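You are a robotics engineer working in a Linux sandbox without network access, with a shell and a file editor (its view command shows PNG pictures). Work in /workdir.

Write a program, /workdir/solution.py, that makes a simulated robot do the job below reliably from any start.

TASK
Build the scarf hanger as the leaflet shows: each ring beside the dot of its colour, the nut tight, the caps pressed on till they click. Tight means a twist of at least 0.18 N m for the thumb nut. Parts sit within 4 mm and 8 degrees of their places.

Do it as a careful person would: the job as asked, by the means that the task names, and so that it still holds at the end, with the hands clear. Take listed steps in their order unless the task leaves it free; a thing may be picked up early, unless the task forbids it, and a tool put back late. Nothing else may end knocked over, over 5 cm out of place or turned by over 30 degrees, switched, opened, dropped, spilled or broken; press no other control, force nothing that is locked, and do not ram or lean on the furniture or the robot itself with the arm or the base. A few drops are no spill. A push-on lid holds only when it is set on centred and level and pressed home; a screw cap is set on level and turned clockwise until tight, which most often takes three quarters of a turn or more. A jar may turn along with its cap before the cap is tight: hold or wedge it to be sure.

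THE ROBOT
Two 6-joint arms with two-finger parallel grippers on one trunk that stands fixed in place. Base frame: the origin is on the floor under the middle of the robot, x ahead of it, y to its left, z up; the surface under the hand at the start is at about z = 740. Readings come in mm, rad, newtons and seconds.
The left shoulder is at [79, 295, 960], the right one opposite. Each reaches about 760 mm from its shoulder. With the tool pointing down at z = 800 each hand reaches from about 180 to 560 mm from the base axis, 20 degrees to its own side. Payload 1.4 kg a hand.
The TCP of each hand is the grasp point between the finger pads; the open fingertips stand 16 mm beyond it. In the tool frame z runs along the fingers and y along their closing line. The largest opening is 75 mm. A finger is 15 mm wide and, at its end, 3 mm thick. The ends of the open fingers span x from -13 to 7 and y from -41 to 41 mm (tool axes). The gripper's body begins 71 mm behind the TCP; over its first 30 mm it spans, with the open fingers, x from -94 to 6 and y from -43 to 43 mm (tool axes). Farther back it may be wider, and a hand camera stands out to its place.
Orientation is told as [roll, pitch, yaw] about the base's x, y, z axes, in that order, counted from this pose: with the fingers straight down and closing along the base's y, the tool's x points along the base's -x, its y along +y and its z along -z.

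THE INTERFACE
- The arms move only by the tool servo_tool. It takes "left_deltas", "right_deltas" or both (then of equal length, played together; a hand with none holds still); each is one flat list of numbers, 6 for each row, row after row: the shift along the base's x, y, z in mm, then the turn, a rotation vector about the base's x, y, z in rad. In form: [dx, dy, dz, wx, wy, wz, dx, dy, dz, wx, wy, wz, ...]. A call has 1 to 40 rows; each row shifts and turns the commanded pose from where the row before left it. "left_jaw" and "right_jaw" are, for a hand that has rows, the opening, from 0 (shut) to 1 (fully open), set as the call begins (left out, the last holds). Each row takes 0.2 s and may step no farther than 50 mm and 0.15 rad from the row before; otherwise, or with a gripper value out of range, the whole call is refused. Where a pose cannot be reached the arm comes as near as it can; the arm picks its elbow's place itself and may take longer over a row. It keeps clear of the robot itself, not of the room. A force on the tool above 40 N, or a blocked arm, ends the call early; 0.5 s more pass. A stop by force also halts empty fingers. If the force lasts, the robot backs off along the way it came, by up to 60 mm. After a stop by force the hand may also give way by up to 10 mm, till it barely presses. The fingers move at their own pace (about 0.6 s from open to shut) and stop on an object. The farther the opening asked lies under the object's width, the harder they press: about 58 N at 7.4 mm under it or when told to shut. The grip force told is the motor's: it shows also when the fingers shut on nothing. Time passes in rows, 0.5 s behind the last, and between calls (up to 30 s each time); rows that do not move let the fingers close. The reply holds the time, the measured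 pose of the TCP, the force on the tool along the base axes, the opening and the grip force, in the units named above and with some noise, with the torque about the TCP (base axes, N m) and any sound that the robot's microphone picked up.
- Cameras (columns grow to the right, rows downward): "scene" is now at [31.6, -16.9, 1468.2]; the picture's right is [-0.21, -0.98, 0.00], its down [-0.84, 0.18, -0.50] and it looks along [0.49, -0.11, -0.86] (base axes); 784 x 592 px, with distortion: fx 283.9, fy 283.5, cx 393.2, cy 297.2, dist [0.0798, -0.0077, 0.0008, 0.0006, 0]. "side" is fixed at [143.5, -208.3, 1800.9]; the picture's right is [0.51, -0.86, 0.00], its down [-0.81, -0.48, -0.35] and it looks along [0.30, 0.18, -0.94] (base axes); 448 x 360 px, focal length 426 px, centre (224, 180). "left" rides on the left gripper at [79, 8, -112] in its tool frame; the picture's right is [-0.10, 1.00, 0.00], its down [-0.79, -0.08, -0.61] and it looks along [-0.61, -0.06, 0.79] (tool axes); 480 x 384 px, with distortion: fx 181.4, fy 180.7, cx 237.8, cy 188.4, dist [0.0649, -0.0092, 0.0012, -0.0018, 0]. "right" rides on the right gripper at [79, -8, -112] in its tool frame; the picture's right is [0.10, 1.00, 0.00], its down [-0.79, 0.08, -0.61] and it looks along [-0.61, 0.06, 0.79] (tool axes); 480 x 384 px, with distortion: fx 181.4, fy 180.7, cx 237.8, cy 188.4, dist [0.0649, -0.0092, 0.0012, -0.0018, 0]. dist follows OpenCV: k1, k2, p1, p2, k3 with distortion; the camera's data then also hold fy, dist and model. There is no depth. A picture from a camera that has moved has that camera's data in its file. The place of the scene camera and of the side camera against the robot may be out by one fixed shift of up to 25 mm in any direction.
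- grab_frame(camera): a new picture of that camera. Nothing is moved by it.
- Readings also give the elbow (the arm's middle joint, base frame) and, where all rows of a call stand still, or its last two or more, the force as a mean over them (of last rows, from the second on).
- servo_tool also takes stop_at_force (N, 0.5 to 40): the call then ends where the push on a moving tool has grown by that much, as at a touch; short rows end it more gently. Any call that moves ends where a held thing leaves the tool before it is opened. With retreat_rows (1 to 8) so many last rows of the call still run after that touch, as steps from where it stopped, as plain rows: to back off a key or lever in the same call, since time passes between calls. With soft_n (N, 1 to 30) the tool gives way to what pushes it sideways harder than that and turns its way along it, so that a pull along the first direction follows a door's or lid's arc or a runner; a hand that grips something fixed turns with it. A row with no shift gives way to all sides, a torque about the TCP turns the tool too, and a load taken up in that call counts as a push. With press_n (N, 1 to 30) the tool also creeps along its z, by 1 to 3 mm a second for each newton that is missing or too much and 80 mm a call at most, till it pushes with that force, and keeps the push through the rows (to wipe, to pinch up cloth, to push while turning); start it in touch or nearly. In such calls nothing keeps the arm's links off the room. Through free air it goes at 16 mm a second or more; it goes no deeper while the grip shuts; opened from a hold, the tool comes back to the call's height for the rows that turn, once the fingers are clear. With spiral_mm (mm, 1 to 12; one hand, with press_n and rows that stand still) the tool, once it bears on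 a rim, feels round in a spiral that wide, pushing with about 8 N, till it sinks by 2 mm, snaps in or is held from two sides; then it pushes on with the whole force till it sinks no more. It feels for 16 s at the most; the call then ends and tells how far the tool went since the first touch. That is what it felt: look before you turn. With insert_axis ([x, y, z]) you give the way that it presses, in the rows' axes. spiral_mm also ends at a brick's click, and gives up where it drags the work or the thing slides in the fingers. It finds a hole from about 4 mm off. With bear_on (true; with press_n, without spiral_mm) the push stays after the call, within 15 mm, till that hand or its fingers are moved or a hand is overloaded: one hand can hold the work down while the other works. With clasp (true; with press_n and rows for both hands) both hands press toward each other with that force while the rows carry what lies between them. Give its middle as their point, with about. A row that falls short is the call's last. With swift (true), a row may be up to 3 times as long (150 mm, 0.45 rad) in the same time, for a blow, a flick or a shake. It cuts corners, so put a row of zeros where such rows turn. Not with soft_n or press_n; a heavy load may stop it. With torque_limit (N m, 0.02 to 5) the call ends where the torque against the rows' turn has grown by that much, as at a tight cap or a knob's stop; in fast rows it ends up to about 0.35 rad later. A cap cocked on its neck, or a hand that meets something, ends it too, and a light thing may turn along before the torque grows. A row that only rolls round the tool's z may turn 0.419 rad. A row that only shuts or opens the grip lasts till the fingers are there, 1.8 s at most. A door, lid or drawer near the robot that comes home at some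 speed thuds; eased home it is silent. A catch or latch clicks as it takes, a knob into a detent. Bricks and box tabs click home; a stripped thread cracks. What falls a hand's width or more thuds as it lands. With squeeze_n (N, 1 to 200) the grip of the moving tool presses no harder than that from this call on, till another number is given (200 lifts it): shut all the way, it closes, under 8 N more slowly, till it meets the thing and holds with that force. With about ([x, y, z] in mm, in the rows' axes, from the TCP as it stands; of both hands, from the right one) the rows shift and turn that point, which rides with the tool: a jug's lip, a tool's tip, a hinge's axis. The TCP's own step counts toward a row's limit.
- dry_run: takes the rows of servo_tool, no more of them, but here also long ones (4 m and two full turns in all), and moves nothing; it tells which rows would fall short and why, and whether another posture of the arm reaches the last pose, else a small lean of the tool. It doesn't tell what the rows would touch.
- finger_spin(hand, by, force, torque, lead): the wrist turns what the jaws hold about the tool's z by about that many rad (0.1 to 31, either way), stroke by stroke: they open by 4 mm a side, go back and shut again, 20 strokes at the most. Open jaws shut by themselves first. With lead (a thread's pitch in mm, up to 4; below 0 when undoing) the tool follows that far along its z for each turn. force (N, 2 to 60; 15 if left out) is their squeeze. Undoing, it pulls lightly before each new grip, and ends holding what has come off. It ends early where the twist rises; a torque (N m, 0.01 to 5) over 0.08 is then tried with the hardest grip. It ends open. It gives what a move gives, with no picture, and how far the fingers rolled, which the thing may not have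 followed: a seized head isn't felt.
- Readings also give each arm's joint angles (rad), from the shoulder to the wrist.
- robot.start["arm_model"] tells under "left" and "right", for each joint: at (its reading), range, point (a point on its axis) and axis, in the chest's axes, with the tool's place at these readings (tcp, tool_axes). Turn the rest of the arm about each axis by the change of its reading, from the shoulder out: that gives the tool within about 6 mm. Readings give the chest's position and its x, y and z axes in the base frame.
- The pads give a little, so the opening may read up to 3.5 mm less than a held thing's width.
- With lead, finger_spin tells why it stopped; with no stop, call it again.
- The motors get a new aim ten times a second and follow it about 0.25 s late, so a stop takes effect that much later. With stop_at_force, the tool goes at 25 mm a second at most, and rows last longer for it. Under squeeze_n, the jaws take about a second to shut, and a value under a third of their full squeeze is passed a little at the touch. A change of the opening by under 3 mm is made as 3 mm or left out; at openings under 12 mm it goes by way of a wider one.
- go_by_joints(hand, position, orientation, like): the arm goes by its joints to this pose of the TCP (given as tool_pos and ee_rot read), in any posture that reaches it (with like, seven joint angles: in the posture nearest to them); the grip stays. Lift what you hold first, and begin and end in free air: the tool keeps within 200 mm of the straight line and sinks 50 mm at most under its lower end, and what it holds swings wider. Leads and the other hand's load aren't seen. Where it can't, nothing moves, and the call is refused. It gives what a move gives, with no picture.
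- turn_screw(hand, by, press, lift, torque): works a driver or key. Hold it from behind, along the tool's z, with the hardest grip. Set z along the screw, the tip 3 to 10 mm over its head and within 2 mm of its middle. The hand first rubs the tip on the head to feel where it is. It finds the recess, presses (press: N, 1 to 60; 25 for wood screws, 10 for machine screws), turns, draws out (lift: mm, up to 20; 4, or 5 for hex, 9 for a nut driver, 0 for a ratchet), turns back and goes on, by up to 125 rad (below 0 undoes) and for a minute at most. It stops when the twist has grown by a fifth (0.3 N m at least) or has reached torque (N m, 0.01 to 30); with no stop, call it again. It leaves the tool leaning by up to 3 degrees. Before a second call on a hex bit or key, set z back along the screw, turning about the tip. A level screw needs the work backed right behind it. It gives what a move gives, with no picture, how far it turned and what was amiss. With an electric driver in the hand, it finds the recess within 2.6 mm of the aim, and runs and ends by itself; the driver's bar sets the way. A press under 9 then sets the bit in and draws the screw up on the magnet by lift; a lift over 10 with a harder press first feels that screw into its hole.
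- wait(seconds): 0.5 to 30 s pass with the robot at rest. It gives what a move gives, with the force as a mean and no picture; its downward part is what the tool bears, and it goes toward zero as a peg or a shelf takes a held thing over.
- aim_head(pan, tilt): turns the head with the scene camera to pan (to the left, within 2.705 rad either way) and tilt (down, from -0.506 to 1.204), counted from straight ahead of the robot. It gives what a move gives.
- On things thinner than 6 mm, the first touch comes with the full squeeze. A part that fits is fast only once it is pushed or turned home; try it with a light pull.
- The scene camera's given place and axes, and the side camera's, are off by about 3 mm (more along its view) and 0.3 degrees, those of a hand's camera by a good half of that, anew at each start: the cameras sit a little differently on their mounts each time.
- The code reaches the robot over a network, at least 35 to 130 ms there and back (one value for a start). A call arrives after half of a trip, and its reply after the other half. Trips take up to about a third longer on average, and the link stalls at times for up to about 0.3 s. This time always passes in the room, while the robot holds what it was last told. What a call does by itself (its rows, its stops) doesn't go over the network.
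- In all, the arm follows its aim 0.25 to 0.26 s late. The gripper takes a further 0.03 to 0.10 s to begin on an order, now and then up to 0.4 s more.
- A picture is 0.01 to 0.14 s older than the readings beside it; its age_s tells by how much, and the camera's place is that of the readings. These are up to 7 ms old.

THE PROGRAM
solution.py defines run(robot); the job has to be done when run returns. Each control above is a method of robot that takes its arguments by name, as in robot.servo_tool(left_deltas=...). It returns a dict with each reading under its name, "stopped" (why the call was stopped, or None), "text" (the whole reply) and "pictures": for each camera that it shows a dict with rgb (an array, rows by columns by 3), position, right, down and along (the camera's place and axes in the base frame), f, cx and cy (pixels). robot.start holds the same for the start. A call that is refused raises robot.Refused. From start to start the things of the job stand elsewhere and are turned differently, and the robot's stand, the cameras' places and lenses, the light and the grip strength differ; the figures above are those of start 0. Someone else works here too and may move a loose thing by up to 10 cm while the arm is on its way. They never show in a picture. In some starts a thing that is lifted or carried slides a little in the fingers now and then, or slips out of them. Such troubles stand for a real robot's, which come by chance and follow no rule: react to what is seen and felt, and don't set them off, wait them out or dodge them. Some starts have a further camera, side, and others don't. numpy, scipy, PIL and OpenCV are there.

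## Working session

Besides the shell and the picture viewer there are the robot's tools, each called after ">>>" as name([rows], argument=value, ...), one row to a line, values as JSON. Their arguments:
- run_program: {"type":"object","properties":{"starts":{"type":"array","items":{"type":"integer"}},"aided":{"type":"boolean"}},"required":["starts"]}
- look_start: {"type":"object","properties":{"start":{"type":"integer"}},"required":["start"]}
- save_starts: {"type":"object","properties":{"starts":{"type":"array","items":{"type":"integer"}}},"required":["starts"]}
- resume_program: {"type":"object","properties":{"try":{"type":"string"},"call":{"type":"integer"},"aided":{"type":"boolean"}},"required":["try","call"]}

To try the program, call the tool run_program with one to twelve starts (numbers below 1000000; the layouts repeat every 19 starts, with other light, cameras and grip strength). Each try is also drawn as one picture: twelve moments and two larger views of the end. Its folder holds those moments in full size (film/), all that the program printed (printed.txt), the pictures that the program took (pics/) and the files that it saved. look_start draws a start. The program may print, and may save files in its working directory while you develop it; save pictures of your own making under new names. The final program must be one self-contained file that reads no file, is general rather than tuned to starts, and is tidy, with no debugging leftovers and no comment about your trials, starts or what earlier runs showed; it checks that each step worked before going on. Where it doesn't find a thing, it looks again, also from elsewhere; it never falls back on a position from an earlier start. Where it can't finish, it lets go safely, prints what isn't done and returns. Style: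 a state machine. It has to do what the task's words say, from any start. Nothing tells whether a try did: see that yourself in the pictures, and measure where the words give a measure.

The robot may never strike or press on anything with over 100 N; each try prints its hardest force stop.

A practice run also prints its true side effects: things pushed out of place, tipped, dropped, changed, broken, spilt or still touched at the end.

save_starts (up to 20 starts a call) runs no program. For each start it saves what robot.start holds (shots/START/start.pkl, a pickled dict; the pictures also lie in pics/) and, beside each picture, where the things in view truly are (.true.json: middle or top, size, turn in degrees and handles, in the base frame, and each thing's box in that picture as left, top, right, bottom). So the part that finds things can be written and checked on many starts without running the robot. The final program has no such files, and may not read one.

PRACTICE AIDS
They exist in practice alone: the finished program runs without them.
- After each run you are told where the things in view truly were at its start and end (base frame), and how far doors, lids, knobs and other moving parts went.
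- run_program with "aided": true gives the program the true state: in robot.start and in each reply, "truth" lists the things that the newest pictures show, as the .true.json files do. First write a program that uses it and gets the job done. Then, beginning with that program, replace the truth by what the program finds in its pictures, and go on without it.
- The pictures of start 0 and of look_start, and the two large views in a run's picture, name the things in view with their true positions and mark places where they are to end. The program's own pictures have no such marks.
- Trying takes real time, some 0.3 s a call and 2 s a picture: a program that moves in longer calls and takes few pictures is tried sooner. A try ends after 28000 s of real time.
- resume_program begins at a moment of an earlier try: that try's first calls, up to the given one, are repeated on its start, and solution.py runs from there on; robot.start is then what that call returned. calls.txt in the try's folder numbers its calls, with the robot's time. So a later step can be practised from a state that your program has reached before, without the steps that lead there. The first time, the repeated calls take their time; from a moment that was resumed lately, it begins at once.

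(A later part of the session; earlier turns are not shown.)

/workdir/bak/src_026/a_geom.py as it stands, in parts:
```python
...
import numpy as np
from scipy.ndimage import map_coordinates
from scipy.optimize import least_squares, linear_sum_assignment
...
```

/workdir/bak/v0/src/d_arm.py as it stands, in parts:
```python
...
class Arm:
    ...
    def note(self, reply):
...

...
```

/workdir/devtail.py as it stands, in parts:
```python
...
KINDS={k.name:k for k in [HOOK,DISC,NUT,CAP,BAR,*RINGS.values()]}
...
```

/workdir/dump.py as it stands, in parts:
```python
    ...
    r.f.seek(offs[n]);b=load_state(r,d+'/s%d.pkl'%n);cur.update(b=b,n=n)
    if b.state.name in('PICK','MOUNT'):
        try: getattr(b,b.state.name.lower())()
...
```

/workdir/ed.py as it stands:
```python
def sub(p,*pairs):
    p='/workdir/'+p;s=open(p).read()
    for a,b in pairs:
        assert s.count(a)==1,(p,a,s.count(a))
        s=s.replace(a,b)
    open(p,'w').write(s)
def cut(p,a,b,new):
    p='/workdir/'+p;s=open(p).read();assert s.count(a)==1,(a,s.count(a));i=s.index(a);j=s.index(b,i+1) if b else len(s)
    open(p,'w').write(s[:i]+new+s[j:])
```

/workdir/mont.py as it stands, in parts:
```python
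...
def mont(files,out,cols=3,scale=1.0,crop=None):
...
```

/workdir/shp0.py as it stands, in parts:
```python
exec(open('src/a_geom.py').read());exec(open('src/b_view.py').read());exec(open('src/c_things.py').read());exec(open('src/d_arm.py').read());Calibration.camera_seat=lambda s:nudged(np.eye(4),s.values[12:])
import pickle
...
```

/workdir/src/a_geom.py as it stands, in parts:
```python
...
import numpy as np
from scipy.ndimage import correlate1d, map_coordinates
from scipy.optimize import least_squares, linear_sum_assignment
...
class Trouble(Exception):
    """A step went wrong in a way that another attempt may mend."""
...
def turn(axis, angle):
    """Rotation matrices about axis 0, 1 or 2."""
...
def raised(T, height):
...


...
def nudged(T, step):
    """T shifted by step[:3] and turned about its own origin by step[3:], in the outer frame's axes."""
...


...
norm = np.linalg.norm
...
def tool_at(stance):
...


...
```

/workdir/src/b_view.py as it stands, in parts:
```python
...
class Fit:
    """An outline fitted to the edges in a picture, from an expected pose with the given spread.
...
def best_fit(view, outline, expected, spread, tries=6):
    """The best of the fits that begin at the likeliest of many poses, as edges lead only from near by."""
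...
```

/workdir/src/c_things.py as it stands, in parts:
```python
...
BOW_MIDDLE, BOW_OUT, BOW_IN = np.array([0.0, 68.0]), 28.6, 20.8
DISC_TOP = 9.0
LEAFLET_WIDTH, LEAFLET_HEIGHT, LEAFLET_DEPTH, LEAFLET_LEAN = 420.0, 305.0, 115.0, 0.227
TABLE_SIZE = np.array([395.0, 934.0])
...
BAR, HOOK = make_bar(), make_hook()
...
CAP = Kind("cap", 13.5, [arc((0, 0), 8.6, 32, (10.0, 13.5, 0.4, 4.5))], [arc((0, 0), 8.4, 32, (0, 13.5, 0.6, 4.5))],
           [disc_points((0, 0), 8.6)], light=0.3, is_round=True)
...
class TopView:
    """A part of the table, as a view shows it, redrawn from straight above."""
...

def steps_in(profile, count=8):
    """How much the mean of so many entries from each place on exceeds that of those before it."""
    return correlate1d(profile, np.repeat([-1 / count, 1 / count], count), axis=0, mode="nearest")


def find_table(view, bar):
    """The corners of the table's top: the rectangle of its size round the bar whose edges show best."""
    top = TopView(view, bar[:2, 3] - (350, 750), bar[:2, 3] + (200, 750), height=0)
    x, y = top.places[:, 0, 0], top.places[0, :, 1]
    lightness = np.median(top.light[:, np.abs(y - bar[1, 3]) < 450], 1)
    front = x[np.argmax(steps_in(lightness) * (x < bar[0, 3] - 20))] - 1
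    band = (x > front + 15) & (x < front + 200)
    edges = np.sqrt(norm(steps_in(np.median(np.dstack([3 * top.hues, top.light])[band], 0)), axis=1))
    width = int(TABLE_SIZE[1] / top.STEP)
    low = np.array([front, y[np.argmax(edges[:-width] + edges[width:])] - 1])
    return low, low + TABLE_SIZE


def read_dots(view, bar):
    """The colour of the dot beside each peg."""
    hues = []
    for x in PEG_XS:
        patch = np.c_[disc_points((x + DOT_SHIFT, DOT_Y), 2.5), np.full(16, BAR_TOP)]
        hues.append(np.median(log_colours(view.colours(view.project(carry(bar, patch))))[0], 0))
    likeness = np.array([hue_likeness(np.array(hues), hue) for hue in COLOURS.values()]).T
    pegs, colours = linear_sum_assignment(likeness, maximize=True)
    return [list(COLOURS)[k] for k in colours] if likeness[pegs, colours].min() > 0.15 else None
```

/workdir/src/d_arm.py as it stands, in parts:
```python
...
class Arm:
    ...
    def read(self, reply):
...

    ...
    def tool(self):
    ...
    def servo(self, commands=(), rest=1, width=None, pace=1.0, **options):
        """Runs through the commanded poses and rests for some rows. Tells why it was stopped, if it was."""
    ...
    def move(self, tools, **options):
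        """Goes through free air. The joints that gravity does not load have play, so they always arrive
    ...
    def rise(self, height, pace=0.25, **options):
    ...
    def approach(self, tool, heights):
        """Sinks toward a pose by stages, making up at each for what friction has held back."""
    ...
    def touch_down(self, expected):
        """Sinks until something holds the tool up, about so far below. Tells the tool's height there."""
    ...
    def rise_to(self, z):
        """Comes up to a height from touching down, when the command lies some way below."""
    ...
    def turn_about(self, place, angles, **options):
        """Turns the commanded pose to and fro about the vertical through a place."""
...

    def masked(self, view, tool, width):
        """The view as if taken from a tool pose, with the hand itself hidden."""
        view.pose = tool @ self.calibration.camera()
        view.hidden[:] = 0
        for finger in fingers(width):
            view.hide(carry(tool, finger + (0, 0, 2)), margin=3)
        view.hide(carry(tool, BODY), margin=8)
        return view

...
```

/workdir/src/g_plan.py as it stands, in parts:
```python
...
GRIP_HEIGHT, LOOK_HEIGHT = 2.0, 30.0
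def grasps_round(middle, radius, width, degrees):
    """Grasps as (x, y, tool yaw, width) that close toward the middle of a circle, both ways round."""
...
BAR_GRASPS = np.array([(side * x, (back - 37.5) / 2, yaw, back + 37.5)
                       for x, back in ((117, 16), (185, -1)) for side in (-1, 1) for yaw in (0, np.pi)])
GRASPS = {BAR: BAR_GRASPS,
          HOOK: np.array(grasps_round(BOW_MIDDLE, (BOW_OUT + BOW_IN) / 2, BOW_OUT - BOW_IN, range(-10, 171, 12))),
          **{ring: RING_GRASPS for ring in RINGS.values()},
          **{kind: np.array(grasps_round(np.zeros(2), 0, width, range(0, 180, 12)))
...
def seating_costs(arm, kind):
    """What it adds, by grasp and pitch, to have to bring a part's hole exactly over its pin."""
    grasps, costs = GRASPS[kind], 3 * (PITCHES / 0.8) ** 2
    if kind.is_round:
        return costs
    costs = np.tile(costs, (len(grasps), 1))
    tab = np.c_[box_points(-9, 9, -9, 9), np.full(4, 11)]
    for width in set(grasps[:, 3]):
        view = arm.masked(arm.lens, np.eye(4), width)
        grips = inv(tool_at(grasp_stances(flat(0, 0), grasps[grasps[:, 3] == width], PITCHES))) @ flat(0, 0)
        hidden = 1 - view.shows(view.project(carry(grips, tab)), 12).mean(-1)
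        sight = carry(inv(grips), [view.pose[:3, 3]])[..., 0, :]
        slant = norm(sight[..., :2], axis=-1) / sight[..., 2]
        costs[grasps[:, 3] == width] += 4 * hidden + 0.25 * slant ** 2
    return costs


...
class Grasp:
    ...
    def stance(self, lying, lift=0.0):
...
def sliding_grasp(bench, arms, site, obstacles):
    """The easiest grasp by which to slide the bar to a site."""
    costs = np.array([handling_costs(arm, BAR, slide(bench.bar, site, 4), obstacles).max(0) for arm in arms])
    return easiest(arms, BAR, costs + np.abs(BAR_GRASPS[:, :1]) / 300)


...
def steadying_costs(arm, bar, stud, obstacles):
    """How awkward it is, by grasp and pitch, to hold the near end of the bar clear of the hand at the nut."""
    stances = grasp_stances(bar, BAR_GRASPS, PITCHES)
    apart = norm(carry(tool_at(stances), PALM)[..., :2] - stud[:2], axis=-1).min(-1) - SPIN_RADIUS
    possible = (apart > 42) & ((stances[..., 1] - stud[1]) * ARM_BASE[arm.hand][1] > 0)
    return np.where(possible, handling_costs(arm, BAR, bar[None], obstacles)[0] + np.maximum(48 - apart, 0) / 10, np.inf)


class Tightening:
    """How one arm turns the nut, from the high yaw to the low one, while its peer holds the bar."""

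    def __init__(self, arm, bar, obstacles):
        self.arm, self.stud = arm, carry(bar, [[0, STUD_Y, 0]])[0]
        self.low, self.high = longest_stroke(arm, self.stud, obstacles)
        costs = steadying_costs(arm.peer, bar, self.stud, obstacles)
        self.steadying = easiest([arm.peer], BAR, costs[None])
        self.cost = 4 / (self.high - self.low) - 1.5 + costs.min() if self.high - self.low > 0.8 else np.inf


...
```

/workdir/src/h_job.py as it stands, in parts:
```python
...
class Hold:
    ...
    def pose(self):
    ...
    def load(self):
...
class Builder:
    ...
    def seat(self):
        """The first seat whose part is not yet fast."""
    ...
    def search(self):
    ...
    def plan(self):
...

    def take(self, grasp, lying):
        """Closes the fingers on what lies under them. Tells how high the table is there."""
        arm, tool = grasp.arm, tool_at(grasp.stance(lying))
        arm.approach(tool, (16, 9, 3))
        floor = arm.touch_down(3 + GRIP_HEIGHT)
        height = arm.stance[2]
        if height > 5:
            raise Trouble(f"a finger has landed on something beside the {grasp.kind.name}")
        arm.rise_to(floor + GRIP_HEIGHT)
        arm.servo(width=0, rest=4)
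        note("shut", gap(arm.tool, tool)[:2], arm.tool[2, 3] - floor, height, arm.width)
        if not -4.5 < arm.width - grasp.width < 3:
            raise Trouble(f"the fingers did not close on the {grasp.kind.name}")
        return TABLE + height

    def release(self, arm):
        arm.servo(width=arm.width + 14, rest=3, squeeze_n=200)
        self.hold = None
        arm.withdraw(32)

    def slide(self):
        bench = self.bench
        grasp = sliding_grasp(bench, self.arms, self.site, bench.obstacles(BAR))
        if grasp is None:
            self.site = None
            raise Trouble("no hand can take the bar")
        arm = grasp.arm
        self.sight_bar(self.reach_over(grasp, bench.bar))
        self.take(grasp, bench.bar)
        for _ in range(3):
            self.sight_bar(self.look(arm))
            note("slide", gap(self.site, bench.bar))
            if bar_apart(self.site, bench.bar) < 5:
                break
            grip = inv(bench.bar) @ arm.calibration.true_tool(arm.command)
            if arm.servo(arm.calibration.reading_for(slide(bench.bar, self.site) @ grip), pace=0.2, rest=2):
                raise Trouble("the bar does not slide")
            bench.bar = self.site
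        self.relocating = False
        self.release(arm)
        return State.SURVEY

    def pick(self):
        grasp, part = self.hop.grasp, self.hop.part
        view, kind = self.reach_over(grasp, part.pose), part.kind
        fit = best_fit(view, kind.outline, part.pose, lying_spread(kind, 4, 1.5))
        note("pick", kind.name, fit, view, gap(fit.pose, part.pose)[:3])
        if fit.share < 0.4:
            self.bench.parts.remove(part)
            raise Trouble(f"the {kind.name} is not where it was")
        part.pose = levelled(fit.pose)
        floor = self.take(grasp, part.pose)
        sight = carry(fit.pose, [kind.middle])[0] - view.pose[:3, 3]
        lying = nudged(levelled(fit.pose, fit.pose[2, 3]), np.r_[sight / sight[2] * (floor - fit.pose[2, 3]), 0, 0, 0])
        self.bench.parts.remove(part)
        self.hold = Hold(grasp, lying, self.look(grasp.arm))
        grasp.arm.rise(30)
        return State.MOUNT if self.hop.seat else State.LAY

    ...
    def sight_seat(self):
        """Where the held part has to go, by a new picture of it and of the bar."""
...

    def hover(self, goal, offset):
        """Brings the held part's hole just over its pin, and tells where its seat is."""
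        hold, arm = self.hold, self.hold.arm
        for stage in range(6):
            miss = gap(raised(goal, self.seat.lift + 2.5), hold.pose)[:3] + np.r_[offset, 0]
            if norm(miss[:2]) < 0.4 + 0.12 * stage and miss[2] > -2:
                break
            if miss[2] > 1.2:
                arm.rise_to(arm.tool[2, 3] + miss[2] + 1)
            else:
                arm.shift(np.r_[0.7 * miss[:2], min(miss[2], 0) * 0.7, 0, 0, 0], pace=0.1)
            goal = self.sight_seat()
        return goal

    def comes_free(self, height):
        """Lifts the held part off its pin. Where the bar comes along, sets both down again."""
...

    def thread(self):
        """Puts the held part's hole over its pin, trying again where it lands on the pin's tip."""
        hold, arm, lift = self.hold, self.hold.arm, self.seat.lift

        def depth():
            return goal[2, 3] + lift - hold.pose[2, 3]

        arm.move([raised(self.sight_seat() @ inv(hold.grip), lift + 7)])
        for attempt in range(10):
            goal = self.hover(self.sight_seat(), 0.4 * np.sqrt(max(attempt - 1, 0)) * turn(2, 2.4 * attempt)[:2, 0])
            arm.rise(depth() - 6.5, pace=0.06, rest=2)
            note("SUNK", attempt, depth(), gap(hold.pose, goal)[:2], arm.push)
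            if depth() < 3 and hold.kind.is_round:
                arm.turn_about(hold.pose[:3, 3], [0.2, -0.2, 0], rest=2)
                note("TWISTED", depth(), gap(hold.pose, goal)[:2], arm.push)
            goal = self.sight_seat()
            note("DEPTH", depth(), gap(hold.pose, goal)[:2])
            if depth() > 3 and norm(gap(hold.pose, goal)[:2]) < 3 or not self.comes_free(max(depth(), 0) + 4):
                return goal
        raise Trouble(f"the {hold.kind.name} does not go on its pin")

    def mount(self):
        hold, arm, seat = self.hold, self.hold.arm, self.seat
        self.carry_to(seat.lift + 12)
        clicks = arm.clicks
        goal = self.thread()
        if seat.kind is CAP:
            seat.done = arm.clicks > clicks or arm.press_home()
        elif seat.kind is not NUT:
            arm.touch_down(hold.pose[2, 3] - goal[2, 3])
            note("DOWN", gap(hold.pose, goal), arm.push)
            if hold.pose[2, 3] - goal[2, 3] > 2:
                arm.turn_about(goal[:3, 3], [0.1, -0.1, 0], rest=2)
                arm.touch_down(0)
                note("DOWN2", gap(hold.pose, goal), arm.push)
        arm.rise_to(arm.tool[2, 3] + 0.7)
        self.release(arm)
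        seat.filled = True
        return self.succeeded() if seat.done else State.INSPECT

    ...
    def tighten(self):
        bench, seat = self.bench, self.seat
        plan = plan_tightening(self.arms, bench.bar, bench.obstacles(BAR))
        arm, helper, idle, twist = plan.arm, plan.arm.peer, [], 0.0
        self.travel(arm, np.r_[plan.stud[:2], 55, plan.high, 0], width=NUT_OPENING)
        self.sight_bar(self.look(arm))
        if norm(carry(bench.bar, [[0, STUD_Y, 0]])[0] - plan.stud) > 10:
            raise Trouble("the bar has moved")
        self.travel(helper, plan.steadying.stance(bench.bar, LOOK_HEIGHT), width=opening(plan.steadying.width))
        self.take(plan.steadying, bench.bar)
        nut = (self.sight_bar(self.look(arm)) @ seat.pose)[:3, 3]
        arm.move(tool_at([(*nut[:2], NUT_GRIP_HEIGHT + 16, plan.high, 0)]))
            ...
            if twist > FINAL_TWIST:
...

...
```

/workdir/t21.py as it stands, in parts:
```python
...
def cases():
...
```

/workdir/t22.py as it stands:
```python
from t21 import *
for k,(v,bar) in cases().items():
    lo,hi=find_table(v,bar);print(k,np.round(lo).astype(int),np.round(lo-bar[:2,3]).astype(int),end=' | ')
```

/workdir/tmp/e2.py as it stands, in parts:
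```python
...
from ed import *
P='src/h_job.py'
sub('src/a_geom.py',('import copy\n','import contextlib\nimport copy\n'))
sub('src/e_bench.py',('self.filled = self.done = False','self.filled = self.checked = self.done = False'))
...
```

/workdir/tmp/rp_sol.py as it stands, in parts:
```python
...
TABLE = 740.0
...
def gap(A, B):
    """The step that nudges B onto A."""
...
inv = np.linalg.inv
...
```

View /workdir/tmp/a.png

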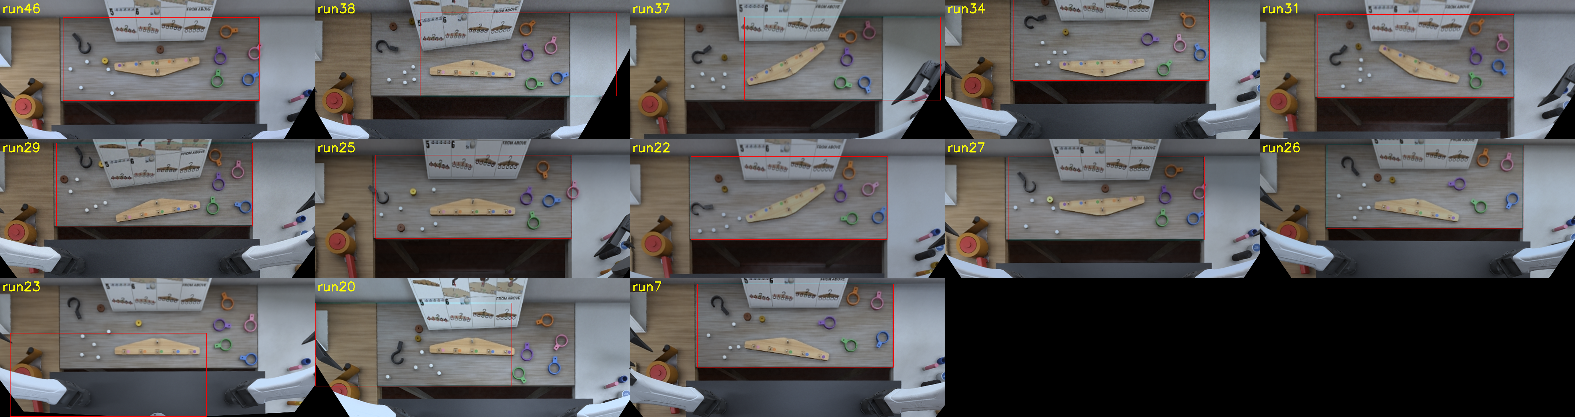

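```bash
cd /workdir; cat > t23.py <<'E'
from t21 import *
np.set_printoptions(linewidth=250)
C=cases()
for k,f,r in (('run38',297,-531),('run25',404,-570),('run22',337,-520),('run20',254,-421),('run23',184,-455)):
    v,bar=C[k];top=TopView(v,(f+15,r-40),(f+200,r+934+40),0);P=np.median(np.dstack([top.hues,top.light]),0)
    I=lambda a:np.round(100*a).astype(int)
    print(k);print(' R',I(P[0:40:2,2]),I(P[[0,10,30,39],:2]).ravel());print(' L',I(P[-40::2,2]),I(P[-40::2,0]-P[-40::2,1]))
E
python3 t23.py
```

```text
run38
 R [ 45  45  45  45  45  46  45  15 -12  15  14  14  14  14  13  13  12  12  12  11] [-7  8 -7  8 -1  2 -1  2]
 L [  0  -1  -1  -1  -1  -2  -2  -2  -3  -5 -28 -41 -11 -11 -11 -11 -12 -13 -12 -12] [ 0  0  0  0  0  0  0  1  1  2  9 29 27 30 30 31 31 31 31 31]
run25
 R [35 35 35 35 35 35 35 36 36 30 -4 -9  4  4  4  4  3  3  3  3] [-6  6 -6  6  0  0  0  0]
 L [ -5  -3  -3  -3  -2  -3  -3  -2  -1  -2  -3  -4 -30 -46 -11  -8  -8  -8  -8  -8] [ 0  0  0  0  0  0  0  1  1  1  1  2 12 32 25 27 28 28 28 28]
run22
 R [31 31 32 32 31 31 31 31 23 -9 -9  0  1  1  0  0 -1 -2 -1 -1] [-7  9 -7  9  0  2  0  2]
 L [ -5  -5  -4  -3  -3  -3  -3  -3  -4  -4 -20 -42 -13  -8  -7  -6  -6  -6  -6  -7] [-3 -2 -2 -1 -1 -1 -1 -1 -1 -1  6 25 23 25 25 25 25 25 25 26]
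run20
 R [ 39  40  40  41  41  42  42  40   0 -13   8   8   8   9   9  10  10  10  10   9] [-7  7 -7  7  0  0  0  0]
 L [  1   1   1   1   0   1   1   1   0  -1 -31 -27  -5  -5  -4  -4  -4  -4  -4  -4] [-1 -1 -1 -1 -1 -1 -1  0  0  0 12 25 26 28 28 28 28 28 28 29]
run23
 R [43 44 44 44 43 42 39 11 -8  9 10  9  9  9  7  6  6  6  7  8] [-6  6 -6  6  0  1  0  2]
 L [ -4  -5  -5  -6  -7  -7  -8  -8  -9 -21 -43 -18 -13 -13 -13 -13 -13 -13 -13 -14] [ 3  3  3  3  3  3  3  3  3  9 29 29 31 32 32 32 33 32 33 33]
```

```bash
cd /workdir; cat > /tmp/e1.py <<'E'
import sys;sys.path.insert(0,'/workdir')
from ed import *
cut('src/c_things.py','def steps_in(','def read_dots(','''def find_table(view, bar):
    """The corners of the table's top: the rectangle of its size round the bar that has most of its colour."""
    top = TopView(view, bar[:2, 3] - (380, 750), bar[:2, 3] + (200, 750), height=0)
    x, y = top.places[:, 0, 0], top.places[0, :, 1]
    colours = np.dstack([top.hues / 0.1, top.light / 0.6])

    def foreign(strips):
        return np.minimum(norm(np.median(strips, 0), axis=-1) ** 2, 1)

    beside_bar = np.abs(np.abs(y - bar[1, 3]) - 280) < 80
    front = x[np.argmax(np.cumsum(foreign(colours[x < bar[0, 3]].swapaxes(0, 1)[beside_bar]) - 0.7))]
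    across = foreign(colours[(x > front + 15) & (x < front + 200)])
    right = y[np.argmin(np.convolve(across, np.ones(int(TABLE_SIZE[1] / top.STEP)), "valid"))]
    return np.array([front, right]), (front, right) + TABLE_SIZE


''')
sub('src/a_geom.py',("import correlate1d, map_coordinates","import map_coordinates"))
E
python3 /tmp/e1.py; python3 t22.py; python3 t21.py run
```

```text
shot0 [ 312 -514] [-128 -454] | shot1 [ 245 -441] [-184 -498] | shot2 [ 247 -409] [-104 -526] | shot3 [ 338 -525] [-148 -470] | shot4 [ 198 -474] [-102 -470] | shot5 [ 342 -571] [-104 -502] | shot6 [ 414 -584] [-146 -484] | shot7 [ 240 -488] [ -96 -502] | shot8 [ 308 -469] [-148 -482] | shot9 [ 310 -509] [-172 -462] | shot10 [ 239 -478] [ -86 -450] | shot11 [ 350 -590] [-114 -472] | shot12 [ 337 -621] [-132 -494] | shot13 [ 349 -480] [-104 -472] | shot14 [ 307 -494] [-142 -482] | shot15 [ 295 -457] [ -54 -498] | shot16 [ 290 -513] [-150 -470] | shot17 [ 296 -500] [ -70 -474] | shot18 [ 360 -609] [-146 -448] | run46 [ 296 -481] [-150 -480] | run38 [ 296 -531] [-128 -454] | run37 [ 360 -619] [-146 -450] | run34 [ 297 -462] [ -52 -506] | run31 [ 338 -559] [-134 -452] | run29 [ 246 -462] [ -84 -450] | run25 [ 405 -565] [-142 -468] | run22 [ 338 -520] [-148 -472] | run27 [ 304 -473] [-150 -478] | run26 [ 259 -486] [ -94 -502] | run23 [ 185 -463] [-100 -476] | run20 [ 251 -423] [-186 -484] | run7 [ 243 -489] [ -94 -502] | 
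```

View /workdir/tmp/a.png

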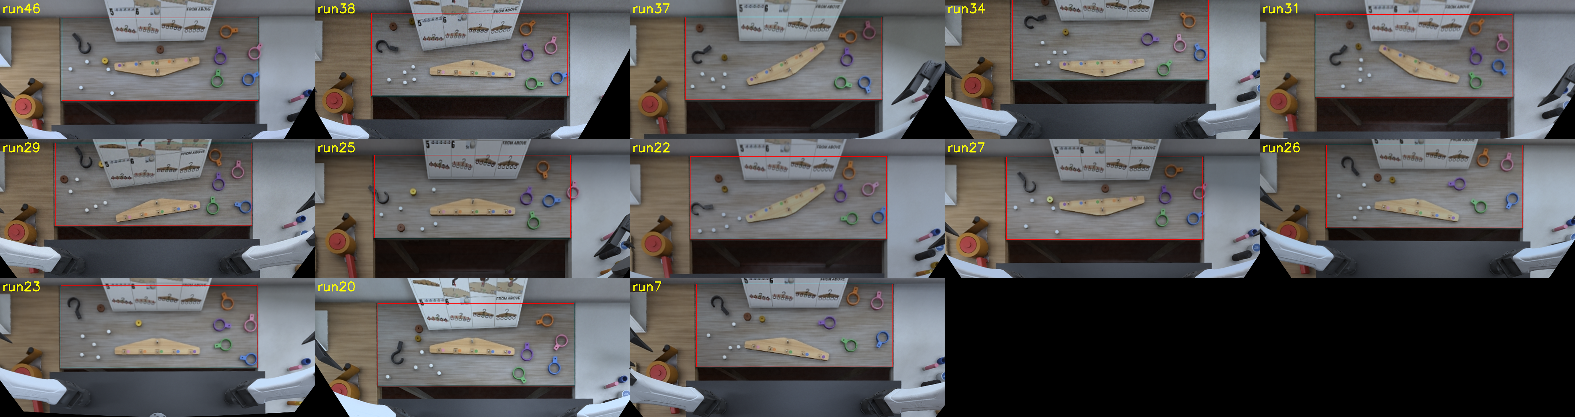

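```bash
cd /workdir; cat > /tmp/e1.py <<'E'
import sys;sys.path.insert(0,'/workdir')
from ed import *
sub('src/g_plan.py',('''          HOOK: np.array(grasps_round(BOW_MIDDLE, (BOW_OUT + BOW_IN) / 2, BOW_OUT - BOW_IN, range(-10, 171, 12))),
''','''          HOOK: np.array(grasps_round(BOW_MIDDLE, (BOW_OUT + BOW_IN) / 2, BOW_OUT - BOW_IN, range(-34, 171, 12))
                         + grasps_round(NECK_MIDDLE, 0, BOW_OUT - BOW_IN, [132.3])),
'''),
('''    costs = np.tile(costs, (len(grasps), 1))
''','''    costs = costs + np.maximum(norm(grasps[:, :2], axis=1, keepdims=True) ** 2 - 43 ** 2, 0) / 60 ** 2
'''),
('''    """What it adds, by grasp and pitch, to have to bring a part's hole exactly over its pin."""''',
'''    """What it adds, by grasp and pitch, to have to bring a part's hole exactly over its pin: the hole
    should be in plain sight, and near the fingers, since the wrist gives way to a long lever."""'''),
('''    """The easiest grasp by which to slide the bar to a site."""''','''    """The easiest grasp by which to slide the bar to a site. Its tapering ends would slip out of a grip."""'''),
("costs + np.abs(BAR_GRASPS[:, :1]) / 300)","np.where(np.abs(BAR_GRASPS[:, :1]) < 150, costs, np.inf))"),
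("to hold the near end of the bar clear","to straddle the near end of the bar clear"),
("while its peer holds the bar.","while its peer keeps the bar from turning."))
sub('src/c_things.py',("DISC_TOP = 9.0","NECK_MIDDLE = np.array([11.8, 46.0])\nDISC_TOP = 9.0"))
sub('src/d_arm.py',('''    def masked(self''','''    def rub(self, shift, radius):
        """Slides sideways by a shift, then round in a spiral of a radius and back, bearing down a little more."""
        spiral = np.linspace(0, radius, 29)[1:, None] * turn(2, np.linspace(0, 6 * np.pi, 28))[:, :2, 0]
        way = np.r_[np.linspace((0, 0), shift, 6)[1:], shift + spiral, np.linspace(shift + spiral[-1], shift, 4)[1:]]
        steps = np.c_[way, np.linspace(0, -1.5, len(way)), np.zeros((len(way), 3))]
        return self.servo(nudged(self.command, steps), rest=2)

    def masked(self'''))
cut('src/h_job.py','    def take(self, grasp, lying):','    def release(self, arm):','''    def lower(self, grasp, lying):
        """Brings the open fingers down beside a thing. Tells how high the table is there."""
        arm = grasp.arm
        arm.approach(tool_at(grasp.stance(lying)), (16, 9, 3))
        floor = arm.touch_down(3 + GRIP_HEIGHT)
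        height = arm.stance[2]
        if height > 5:
            raise Trouble(f"a finger has landed on something beside the {grasp.kind.name}")
        arm.rise_to(floor + GRIP_HEIGHT)
        note("low", gap(arm.tool, tool_at(grasp.stance(lying)))[:2], arm.tool[2, 3] - floor, height)
        return TABLE + height

    def grip(self, grasp):
        grasp.arm.servo(width=0, rest=4)
        note("shut", grasp.arm.stance[2], grasp.arm.width)
        if not -4.5 < grasp.arm.width - grasp.width < 3:
            raise Trouble(f"the fingers did not close on the {grasp.kind.name}")

''')
sub('src/h_job.py',("        self.take(grasp, bench.bar)\n","        self.lower(grasp, bench.bar)\n        self.grip(grasp)\n"),
("        floor = self.take(grasp, part.pose)\n","        floor = self.lower(grasp, part.pose)\n        self.grip(grasp)\n"),
("        self.take(plan.steadying, bench.bar)\n","        self.lower(plan.steadying, bench.bar)\n        helper.servo(width=plan.steadying.width + 9, rest=3)\n"),
("def hover(self, goal, offset):","def hover(self, goal):"),
("hold.pose)[:3] + np.r_[offset, 0]","hold.pose)[:3]"))
cut('src/h_job.py','    def thread(self):','    def mount(self):','''    def thread(self):
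        """Puts the held part's hole over its pin. Where it lands on the pin's tip, it is rubbed about on it."""
        hold, arm, lift = self.hold, self.hold.arm, self.seat.lift

        def depth():
            return goal[2, 3] + lift - hold.pose[2, 3]

        arm.move([raised(self.sight_seat() @ inv(hold.grip), lift + 7)])
        for attempt in range(4):
            goal = self.hover(self.sight_seat())
            arm.rise(depth() - 6.5, pace=0.06, rest=2)
            note("SUNK", attempt, depth(), gap(hold.pose, goal)[:2], arm.push)
            if depth() < 3 and hold.kind.is_round:
                arm.turn_about(hold.pose[:3, 3], [0.2, -0.2, 0], rest=2)
                note("TWISTED", depth(), gap(hold.pose, goal)[:2], arm.push)
            goal = self.sight_seat()
            for radius in (2.0, 2.8, 3.5):
                miss = gap(goal, hold.pose)[:2]
                if depth() > 3 or norm(miss) > 6:
                    break
                arm.rub(0.7 * miss, radius)
                goal = self.sight_seat()
                note("RUBBED", depth(), gap(hold.pose, goal)[:2], arm.push)
            note("DEPTH", depth(), gap(hold.pose, goal)[:2])
            if depth() > 3 and norm(gap(hold.pose, goal)[:2]) < 3 or not self.comes_free(max(depth(), 0) + 4):
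                return goal
        raise Trouble(f"the {hold.kind.name} does not go on its pin")

''')
E
python3 /tmp/e1.py; (python3 t_site.py > tmp/site.txt 2>&1 &) ; for x in "31 1130" "31 1147" "31 1177" "37 110" "38 154"; do set -- $x; echo "## $1"; sed -n "$(($2-14)),$(($2))p" runs/026_start$1/printed.txt | grep -E "^(grip|slid|shut|pick|SUNK|==|TW|DEP)" | cut -c1-130 | tail -8; done
```

```text
## 31
grip n18/0.69 p[490.39 -68.39 767.62] r[ 0.63  0.3  17.82] sw0.02 [-0.15  0.13  0.  ] 15.90
slid [ 0.21  0.09 -0.  ] [ 0.01  0.49 -0.  ]
grip n10/0.40 p[490.33 -68.77 763.62] r[ 0.5   0.59 17.82] sw0.18 [0.17 0.   0.  ] 15.90
slid [ 0.12  0.09 -0.01] [ 0.01  0.63 -0.  ]
grip n15/0.60 p[490.08 -68.83 763.62] r[ 0.57  0.82 17.82] sw0.02 [-0.16 -0.06  0.  ] 15.90
slid [ 0.2   0.06 -0.01] [0.01 0.82 0.  ]
grip n9/0.30 p[489.33 -68.59 760.6 ] r[ 0.51  0.61 17.82] sw-0.27 [-2.51 -0.12 -0.01] 15.90
slid [ 2.71 -0.06 -0.01] [0.   0.79 0.  ]
## 31
pick cap n51/0.80 p[361.49  58.98 739.94] r[0.03 0.   0.  ] sw0.00 [-1.45 -0.4  -0.06]
shut [-1.55 -1.9 ] 2.37 1.60 15.90
grip n17/0.71 p[283.72 228.06 741.61] r[ 0.01  0.02 29.71] sw-0.08 [-0.22  0.14  0.  ] 15.90
== 1357 MOUNT 2202s real 1785
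grip n18/0.75 p[490.78  49.74 771.8 ] r[ 0.62 -0.01 29.72] sw0.08 [-0.25 -0.01  0.  ] 15.90
slid [ 0.13 -0.   -0.  ] [ 0.    0.24 -0.  ]
grip n15/0.45 p[487.51  38.07 767.46] r[ 0.46 -0.24 29.71] sw-0.06 [-5.27 -0.51 -0.01] 15.90
slid [ 5.39 -0.51  0.01] [-0.02  0.08  0.  ]
## 31
slid [ 0.24  0.02 -0.  ] [ 0.    0.46 -0.  ]
grip n14/0.58 p[491.18 -66.07 762.78] r[ 0.63  0.95 18.09] sw0.16 [0.27 0.19 0.01] 15.90
slid [ 0.1   0.11 -0.01] [ 0.    0.64 -0.01]
grip n19/0.79 p[492.04 -66.02 762.3 ] r[ 0.8   1.11 18.09] sw0.24 [ 0.08 -0.11  0.01] 15.90
slid [ 0.06  0.06 -0.01] [ 0.    0.89 -0.01]
SUNK 0 5.12 [ 0.81 -0.07] 0.59
grip n15/0.45 p[487.   -66.21 754.21] r[ 0.82  1.09 18.09] sw0.09 [-5.42 -0.22 -0.  ] 15.90
slid [ 5.47 -0.16  0.02] [-0.02  1.13 -0.  ]
## 37
grip n33/0.69 p[414.38 294.81 778.14] r[ 0.1   0.35 53.8 ] sw-0.01 [ 0.05 -0.03  0.01] 33.40
slid [-0.06 -0.02 -0.01] [0.01 0.1  0.  ]
grip n35/0.71 p[415.89 297.07 776.52] r[ 0.12  0.3  53.8 ] sw-0.07 [ 0.11 -0.07  0.01] 33.40
slid [-0.12 -0.05 -0.01] [0.01 0.17 0.  ]
grip n34/0.71 p[416.08 297.96 774.97] r[ 0.23  0.11 53.8 ] sw-0.00 [-0.02  0.03  0.01] 33.40
slid [-0.11 -0.03 -0.01] [0.01 0.22 0.  ]
grip n42/0.84 p[412.68 294.69 770.76] r[ 0.22  0.1  53.8 ] sw-0.07 [-2.59 -0.09  0.01] 32.30
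slid [ 2.48 -0.12 -0.04] [0.02 0.21 0.  ]
## 38
slid [0.17 0.1  0.04] [ 0.   0.5 -0. ]
grip n35/0.70 p[-307.71 -312.46  773.86] r[  -0.09   -0.51 -149.95] sw0.04 [-0.    0.08 -0.01] 33.90
slid [0.17 0.14 0.05] [ 0.    0.62 -0.01]
grip n37/0.74 p[-307.64 -312.54  773.85] r[  -0.15   -0.59 -149.95] sw0.01 [ 0.07 -0.04 -0.02] 33.90
slid [0.13 0.12 0.06] [-0.    0.73 -0.01]
SUNK 0 8.44 [ 0.35 -0.1 ] 0.60
grip n26/0.52 p[-310.1  -312.13  762.44] r[  -0.2    -0.22 -149.95] sw-0.10 [-1.99 -0.24  0.  ] 32.10
slid [ 2.12 -0.12  0.04] [-0.02  0.67 -0.01]
```

```bash
cd /workdir; cat > t24.py <<'E'
import sys,glob,re,cv2,numpy as np,mont
# overlay pictures around a printed line: t24.py dir:line ...
ims=[]
for a in sys.argv[1:]:
    d,l=a.split(':');L=open(d+'/printed.txt').read().split('\n')[:int(l)];n=sum(x.startswith('grip') for x in L)
    F=sorted(glob.glob(d+'/o*_grip.jpg'),key=lambda f:int(re.search(r'o(\d+)_grip',f)[1]))
    for f in F[n-2:n]: ims.append(cv2.resize(cv2.imread(f)[240:420,350:590],None,fx=1.6,fy=1.6,interpolation=cv2.INTER_CUBIC))
mont.mont(ims,'tmp/a.png',4,1)
E
python3 t24.py runs/026_start31:1130 runs/026_start31:1147 runs/026_start31:1177 runs/026_start37:110 runs/026_start38:154
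```

```text
(no output)
```

View /workdir/tmp/a.png

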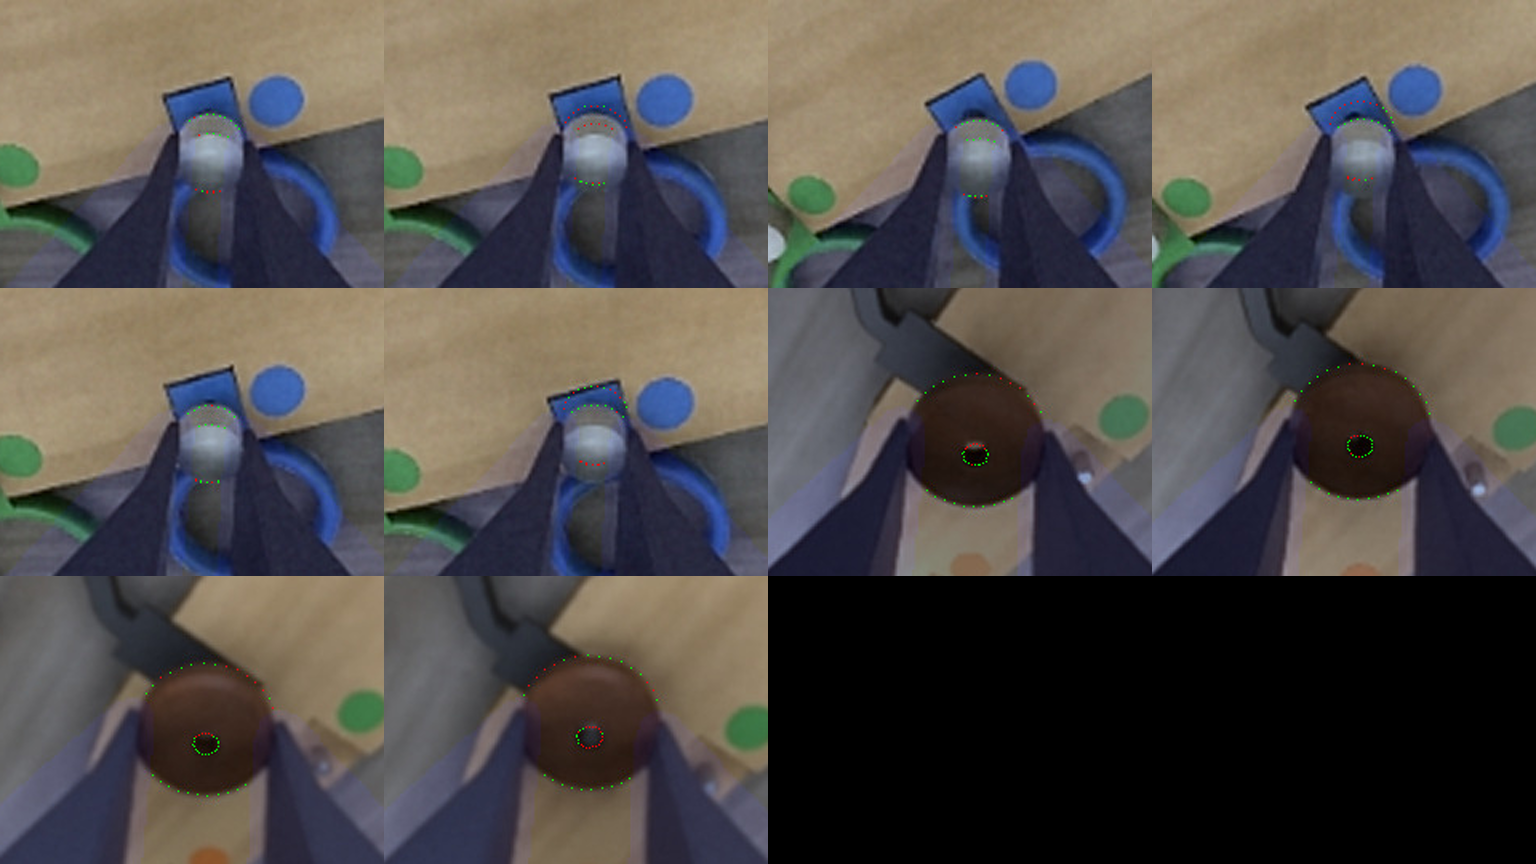

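```bash
cd /workdir; cat tmp/site.txt; sed -i "s/if b.state.name in('PICK','MOUNT')/if b.state.name in('PICK','MOUNT','INSPECT')/" dump.py; rm -f tmp/ds/*; (python3 dump.py runs/026_start31 1 ; python3 dump.py runs/026_start37 1;python3 dump.py runs/026_start38 1 ) 2>&1 | tail -n 12 | cut -c1-100
```

```text
0 [-20,-35,2](np.float64(-117.0), 0) hL24 cL32R0 tL40R0(0.3 r 3.8 40) pR0 oR16L0 gR0 bR0 pR0 cL0 cL0 cL0 cL0R0 cL0R0 18s
72 the hook has slid in the fingers
268 the hook does not go on its pin
627 the thumb nut is not where it was
1324 the cap has slid in the fingers
1357 the cap has slid in the fingers
1385 the cap has slid in the fingers
311
150 the clamp disc has slid in the fingers
346 the purple ring is not where it was
47
189 the clamp disc has slid in the fingers
45
```

```bash
cd /workdir; cat > t25.py <<'E'
from t11 import *
import collections
R=collections.defaultdict(list)
for f in sorted(glob.glob('tmp/ds/*.pkl')):
    for c in pickle.load(open(f,'rb')):
        if c['who'] not in('follow','__init__'): continue
        v=object.__new__(View);v.__dict__.update(c['view']);v.rgb=v.rgb.astype(np.float32);k=KINDS[c['kind']]
        o=k.outline-np.r_[c['shift'],np.zeros(9)];e=c['expected']
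        far=best_fit(v,o,e,c['spread']);near=Fit(v,o,e,c['spread'],(1.5,1.5,1.5))
        d=gap(far.pose,e)[:3];dn=gap(near.pose,e)[:3]
        R[c['who'],c['kind'][-4:]].append((far.score-near.score,norm(dn),norm(d)))
        if norm(gap(far.pose,near.pose)[:3])>.7 or c['who']=='__init__' and k is CAP or norm(d)>1: print(c['run'][-2:],c['call'],c['who'],c['kind'],'far',d,'%.1f %d'%(far.score,far.count),'near',dn,'%.1f %d'%(near.score,near.count))
for k,r in R.items(): print(k,len(r),np.quantile(r,[.5,.9,1],axis=0).T.ravel())
E
python3 t25.py; cat tmp/site.txt
```

```text
31 71 __init__ hook far [ 1.67  0.46 -0.12] 44.7 49 near [ 0.68 -0.04  0.03] 5.5 10
31 267 __init__ hook far [ 1.78  0.45 -0.02] 65.3 69 near [1.57 0.25 0.01] 61.4 64
31 466 __init__ hook far [ 3.3   0.03 -0.04] 39.5 44 near [-0.76  0.01  0.01] 6.0 14
31 549 __init__ clamp disc far [ 1.54 -0.1   0.03] 20.3 24 near [ 1.55 -0.1   0.04] 19.4 23
31 617 __init__ thumb nut far [ 1.6  -0.15  0.16] 39.2 47 near [ 1.54 -0.07  0.18] 37.8 45
31 818 __init__ purple ring far [1.72 0.58 0.07] 57.9 63 near [-0.23 -0.2   0.19] 36.9 44
31 919 __init__ orange ring far [-0.75 -1.25 -0.19] 30.1 39 near [-0.77 -1.28 -0.19] 22.6 31
31 941 __init__ orange ring far [ 1.2  -0.13  0.37] 63.3 72 near [ 1.14 -0.23  0.35] 62.4 71
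31 968 __init__ orange ring far [ 2.45  0.04 -0.01] 75.4 83 near [ 0.54 -0.18  0.04] 25.9 28
31 1000 __init__ green ring far [0.91 0.33 0.16] 60.8 66 near [-1.67 -0.15 -0.03] 14.7 19
31 1052 __init__ blue ring far [ 1.18  0.69 -0.18] 52.5 55 near [ 1.17  0.63 -0.17] 50.8 53
31 1090 __init__ purple ring far [ 2.25 -0.41 -0.  ] 64.5 70 near [0.06 0.04 0.05] 16.5 21
31 1124 __init__ cap far [ 0.02 -0.07  0.01] 17.7 19 near [ 0.01 -0.11  0.01] 18.6 20
31 1149 __init__ cap far [1.03 0.14 0.02] 19.6 20 near [1.05 0.11 0.02] 18.6 19
31 1184 __init__ cap far [-0.39 -0.22  0.01] 20.2 24 near [-0.41 -0.18  0.01] 17.2 21
31 1206 __init__ cap far [0.58 0.15 0.01] 16.5 17 near [0.58 0.15 0.01] 16.5 17
31 1244 __init__ cap far [ 0.22 -0.16  0.01] 17.3 21 near [ 0.22 -0.16  0.01] 17.3 21
31 1265 __init__ cap far [-0.47 -0.06  0.  ] 11.9 17 near [-0.44 -0.03  0.  ] 9.9 15
31 1302 __init__ cap far [ 1.25 -0.23  0.01] 12.8 21 near [ 1.19 -0.21  0.01] 10.2 17
31 1323 __init__ cap far [-0.16  0.06 -0.01] 10.1 18 near [-0.19 -0.02 -0.01] 9.4 18
31 1334 follow cap far [-2.51 -0.12 -0.01] 7.2 9 near [ 0.01 -0.05  0.  ] 10.3 11
31 1356 __init__ cap far [-0.22  0.14  0.  ] 9.6 17 near [-0.22  0.07 -0.  ] 7.6 15
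31 1361 follow cap far [-5.27 -0.51 -0.01] 10.9 15 near [-0.15 -0.05  0.  ] 17.3 20
31 1384 __init__ cap far [-0.34  0.1  -0.02] 10.1 14 near [-0.31  0.01 -0.02] 10.2 14
31 1397 follow cap far [-5.42 -0.22 -0.  ] 12.3 15 near [-0.14  0.14  0.01] 16.0 20
31 1417 __init__ cap far [-0.67  0.37  0.  ] 11.9 17 near [-0.65  0.34  0.  ] 12.2 18
31 1451 __init__ cap far [0.49 0.   0.  ] 14.2 17 near [0.48 0.05 0.  ] 13.3 16
31 1475 __init__ cap far [1.66 0.01 0.02] 16.2 18 near [1.64 0.02 0.02] 15.2 17
37 89 __init__ hook far [ 0.39  0.34 -0.02] 48.4 55 near [-0.55 -0.    0.02] 7.7 14
37 160 follow clamp disc far [-2.59 -0.09  0.01] 35.0 42 near [-0.05 -0.   -0.  ] 3.6 9
38 95 __init__ hook far [-0.61 -0.83 -0.19] 48.6 68 near [ 0.04 -0.79 -0.22] 32.5 45
38 98 follow hook far [-1.06  0.07 -0.12] 46.4 48 near [-1.04  0.1  -0.12] 32.6 34
38 165 __init__ clamp disc far [ 2.45  0.09 -0.04] 28.1 39 near [ 2.45  0.09 -0.04] 28.1 39
38 203 follow clamp disc far [-1.99 -0.24  0.  ] 20.9 26 near [-1.3  -0.37 -0.  ] 7.7 14
('__init__', 'hook') 7 [27.97 39.83 40.71  0.75  1.13  1.59  1.05  2.42  3.3 ]
('follow', 'hook') 177 [ 1.55  5.05 13.83  0.1   0.2   1.05  0.1   0.22  1.07]
('__init__', 'disc') 8 [0.98 5.25 5.41 0.67 1.82 2.45 0.68 1.82 2.45]
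('follow', 'disc') 34 [ 1.    7.08 31.38  0.07  0.17  1.35  0.08  0.15  2.59]
('__init__', ' nut') 5 [0.85 2.37 3.03 0.59 1.26 1.55 0.63 1.31 1.62]
('follow', ' nut') 11 [1.03 3.9  6.55 0.08 0.14 0.16 0.09 0.16 0.25]
('__init__', 'ring') 10 [15.48 48.19 49.49  0.8   1.52  1.68  1.32  2.3   2.45]
('follow', 'ring') 39 [1.97 5.3  9.95 0.15 0.34 0.45 0.17 0.36 0.52]
('__init__', 'cap') 13 [0.95 2.47 2.97 0.45 1.18 1.64 0.48 1.23 1.66]
('follow', 'cap') 41 [-0.15  3.46  5.43  0.14  0.27  0.55  0.13  0.39  5.42]
0 [-20,-35,2](np.float64(-117.0), 0) hL24 cL32R0 tL40R0(0.3 r 3.8 40) pR0 oR16L0 gR0 bR0 pR0 cL0 cL0 cL0 cL0R0 cL0R0 18s
1 -gR0 -pR0 [-70,-70,2](np.float64(-117.0), 0) hL8 cL32L0 tL0(0.3 l 3.8 40) pR0 oR0 gR0 bR0 pR0 cL0 cL0 cL0 cL0 cL16 17s
2 -tL0 [20,-35,0](np.float64(117.0), 0) hL0R0 cL40L0 tL0(0.3 l 3.9 40) pR0 oR8 gR8 bR0L0 pR0L0 cL0 cL0 cL0 cL0 cL0 19s
3 [-20,0,-11](np.float64(117.0), 0) hL0 cL24 tL16(0.3 r 3.7 40) pR0R16 oR32R16 gR16 bR24L16 pR32L8 cL0R0 cL0R0 cL0R0 cL0 cL0 32s
4 hL16 cL32L0 tL0(0.3 l 3.9 40) [40,0,0](np.float64(-117.0), 0) pR8 oR0 gR8 bR0R8 pR0 cL0 cL0 cL0 cL0 cL0 20s
5 [10,-35,-19](np.float64(117.0), 0) hL24R0R0 cL24 tL24(0.3 r 3.8 40) pR8 oR32R0 gR0 bR0 pR0 cL0 cL0 cL24 cL0R0 cL0R0 16s
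6 -gR0 [-40,-70,0](np.float64(117.0), 0) hL0R32R8 cL0R24 tL24R16(1.6 r 1.7 40) pR32R0 o!R16!R24R47R0 gR0 bR0 pR24R0 cL0 cL0R0 cL0R0 cL0R0 cL32R0 43s
7 [20,0,7](np.float64(-117.0), 0) hL16 cL24 tL0(0.3 l 3.8 40) pR0R0 oR8R0 gR0 bR0 pR0R0 cL0 cL0 cL0 cL0 cL0 14s
8 -cL32 [-20,0,-2](np.float64(117.0), 0) hL0R8 cL0 tL0(0.3 l 3.8 40) pR0 oR16R8 gR0L8 bR0L8 pR0L8 cL0R0 cL16 cL0 cL0 cL0 27s
```

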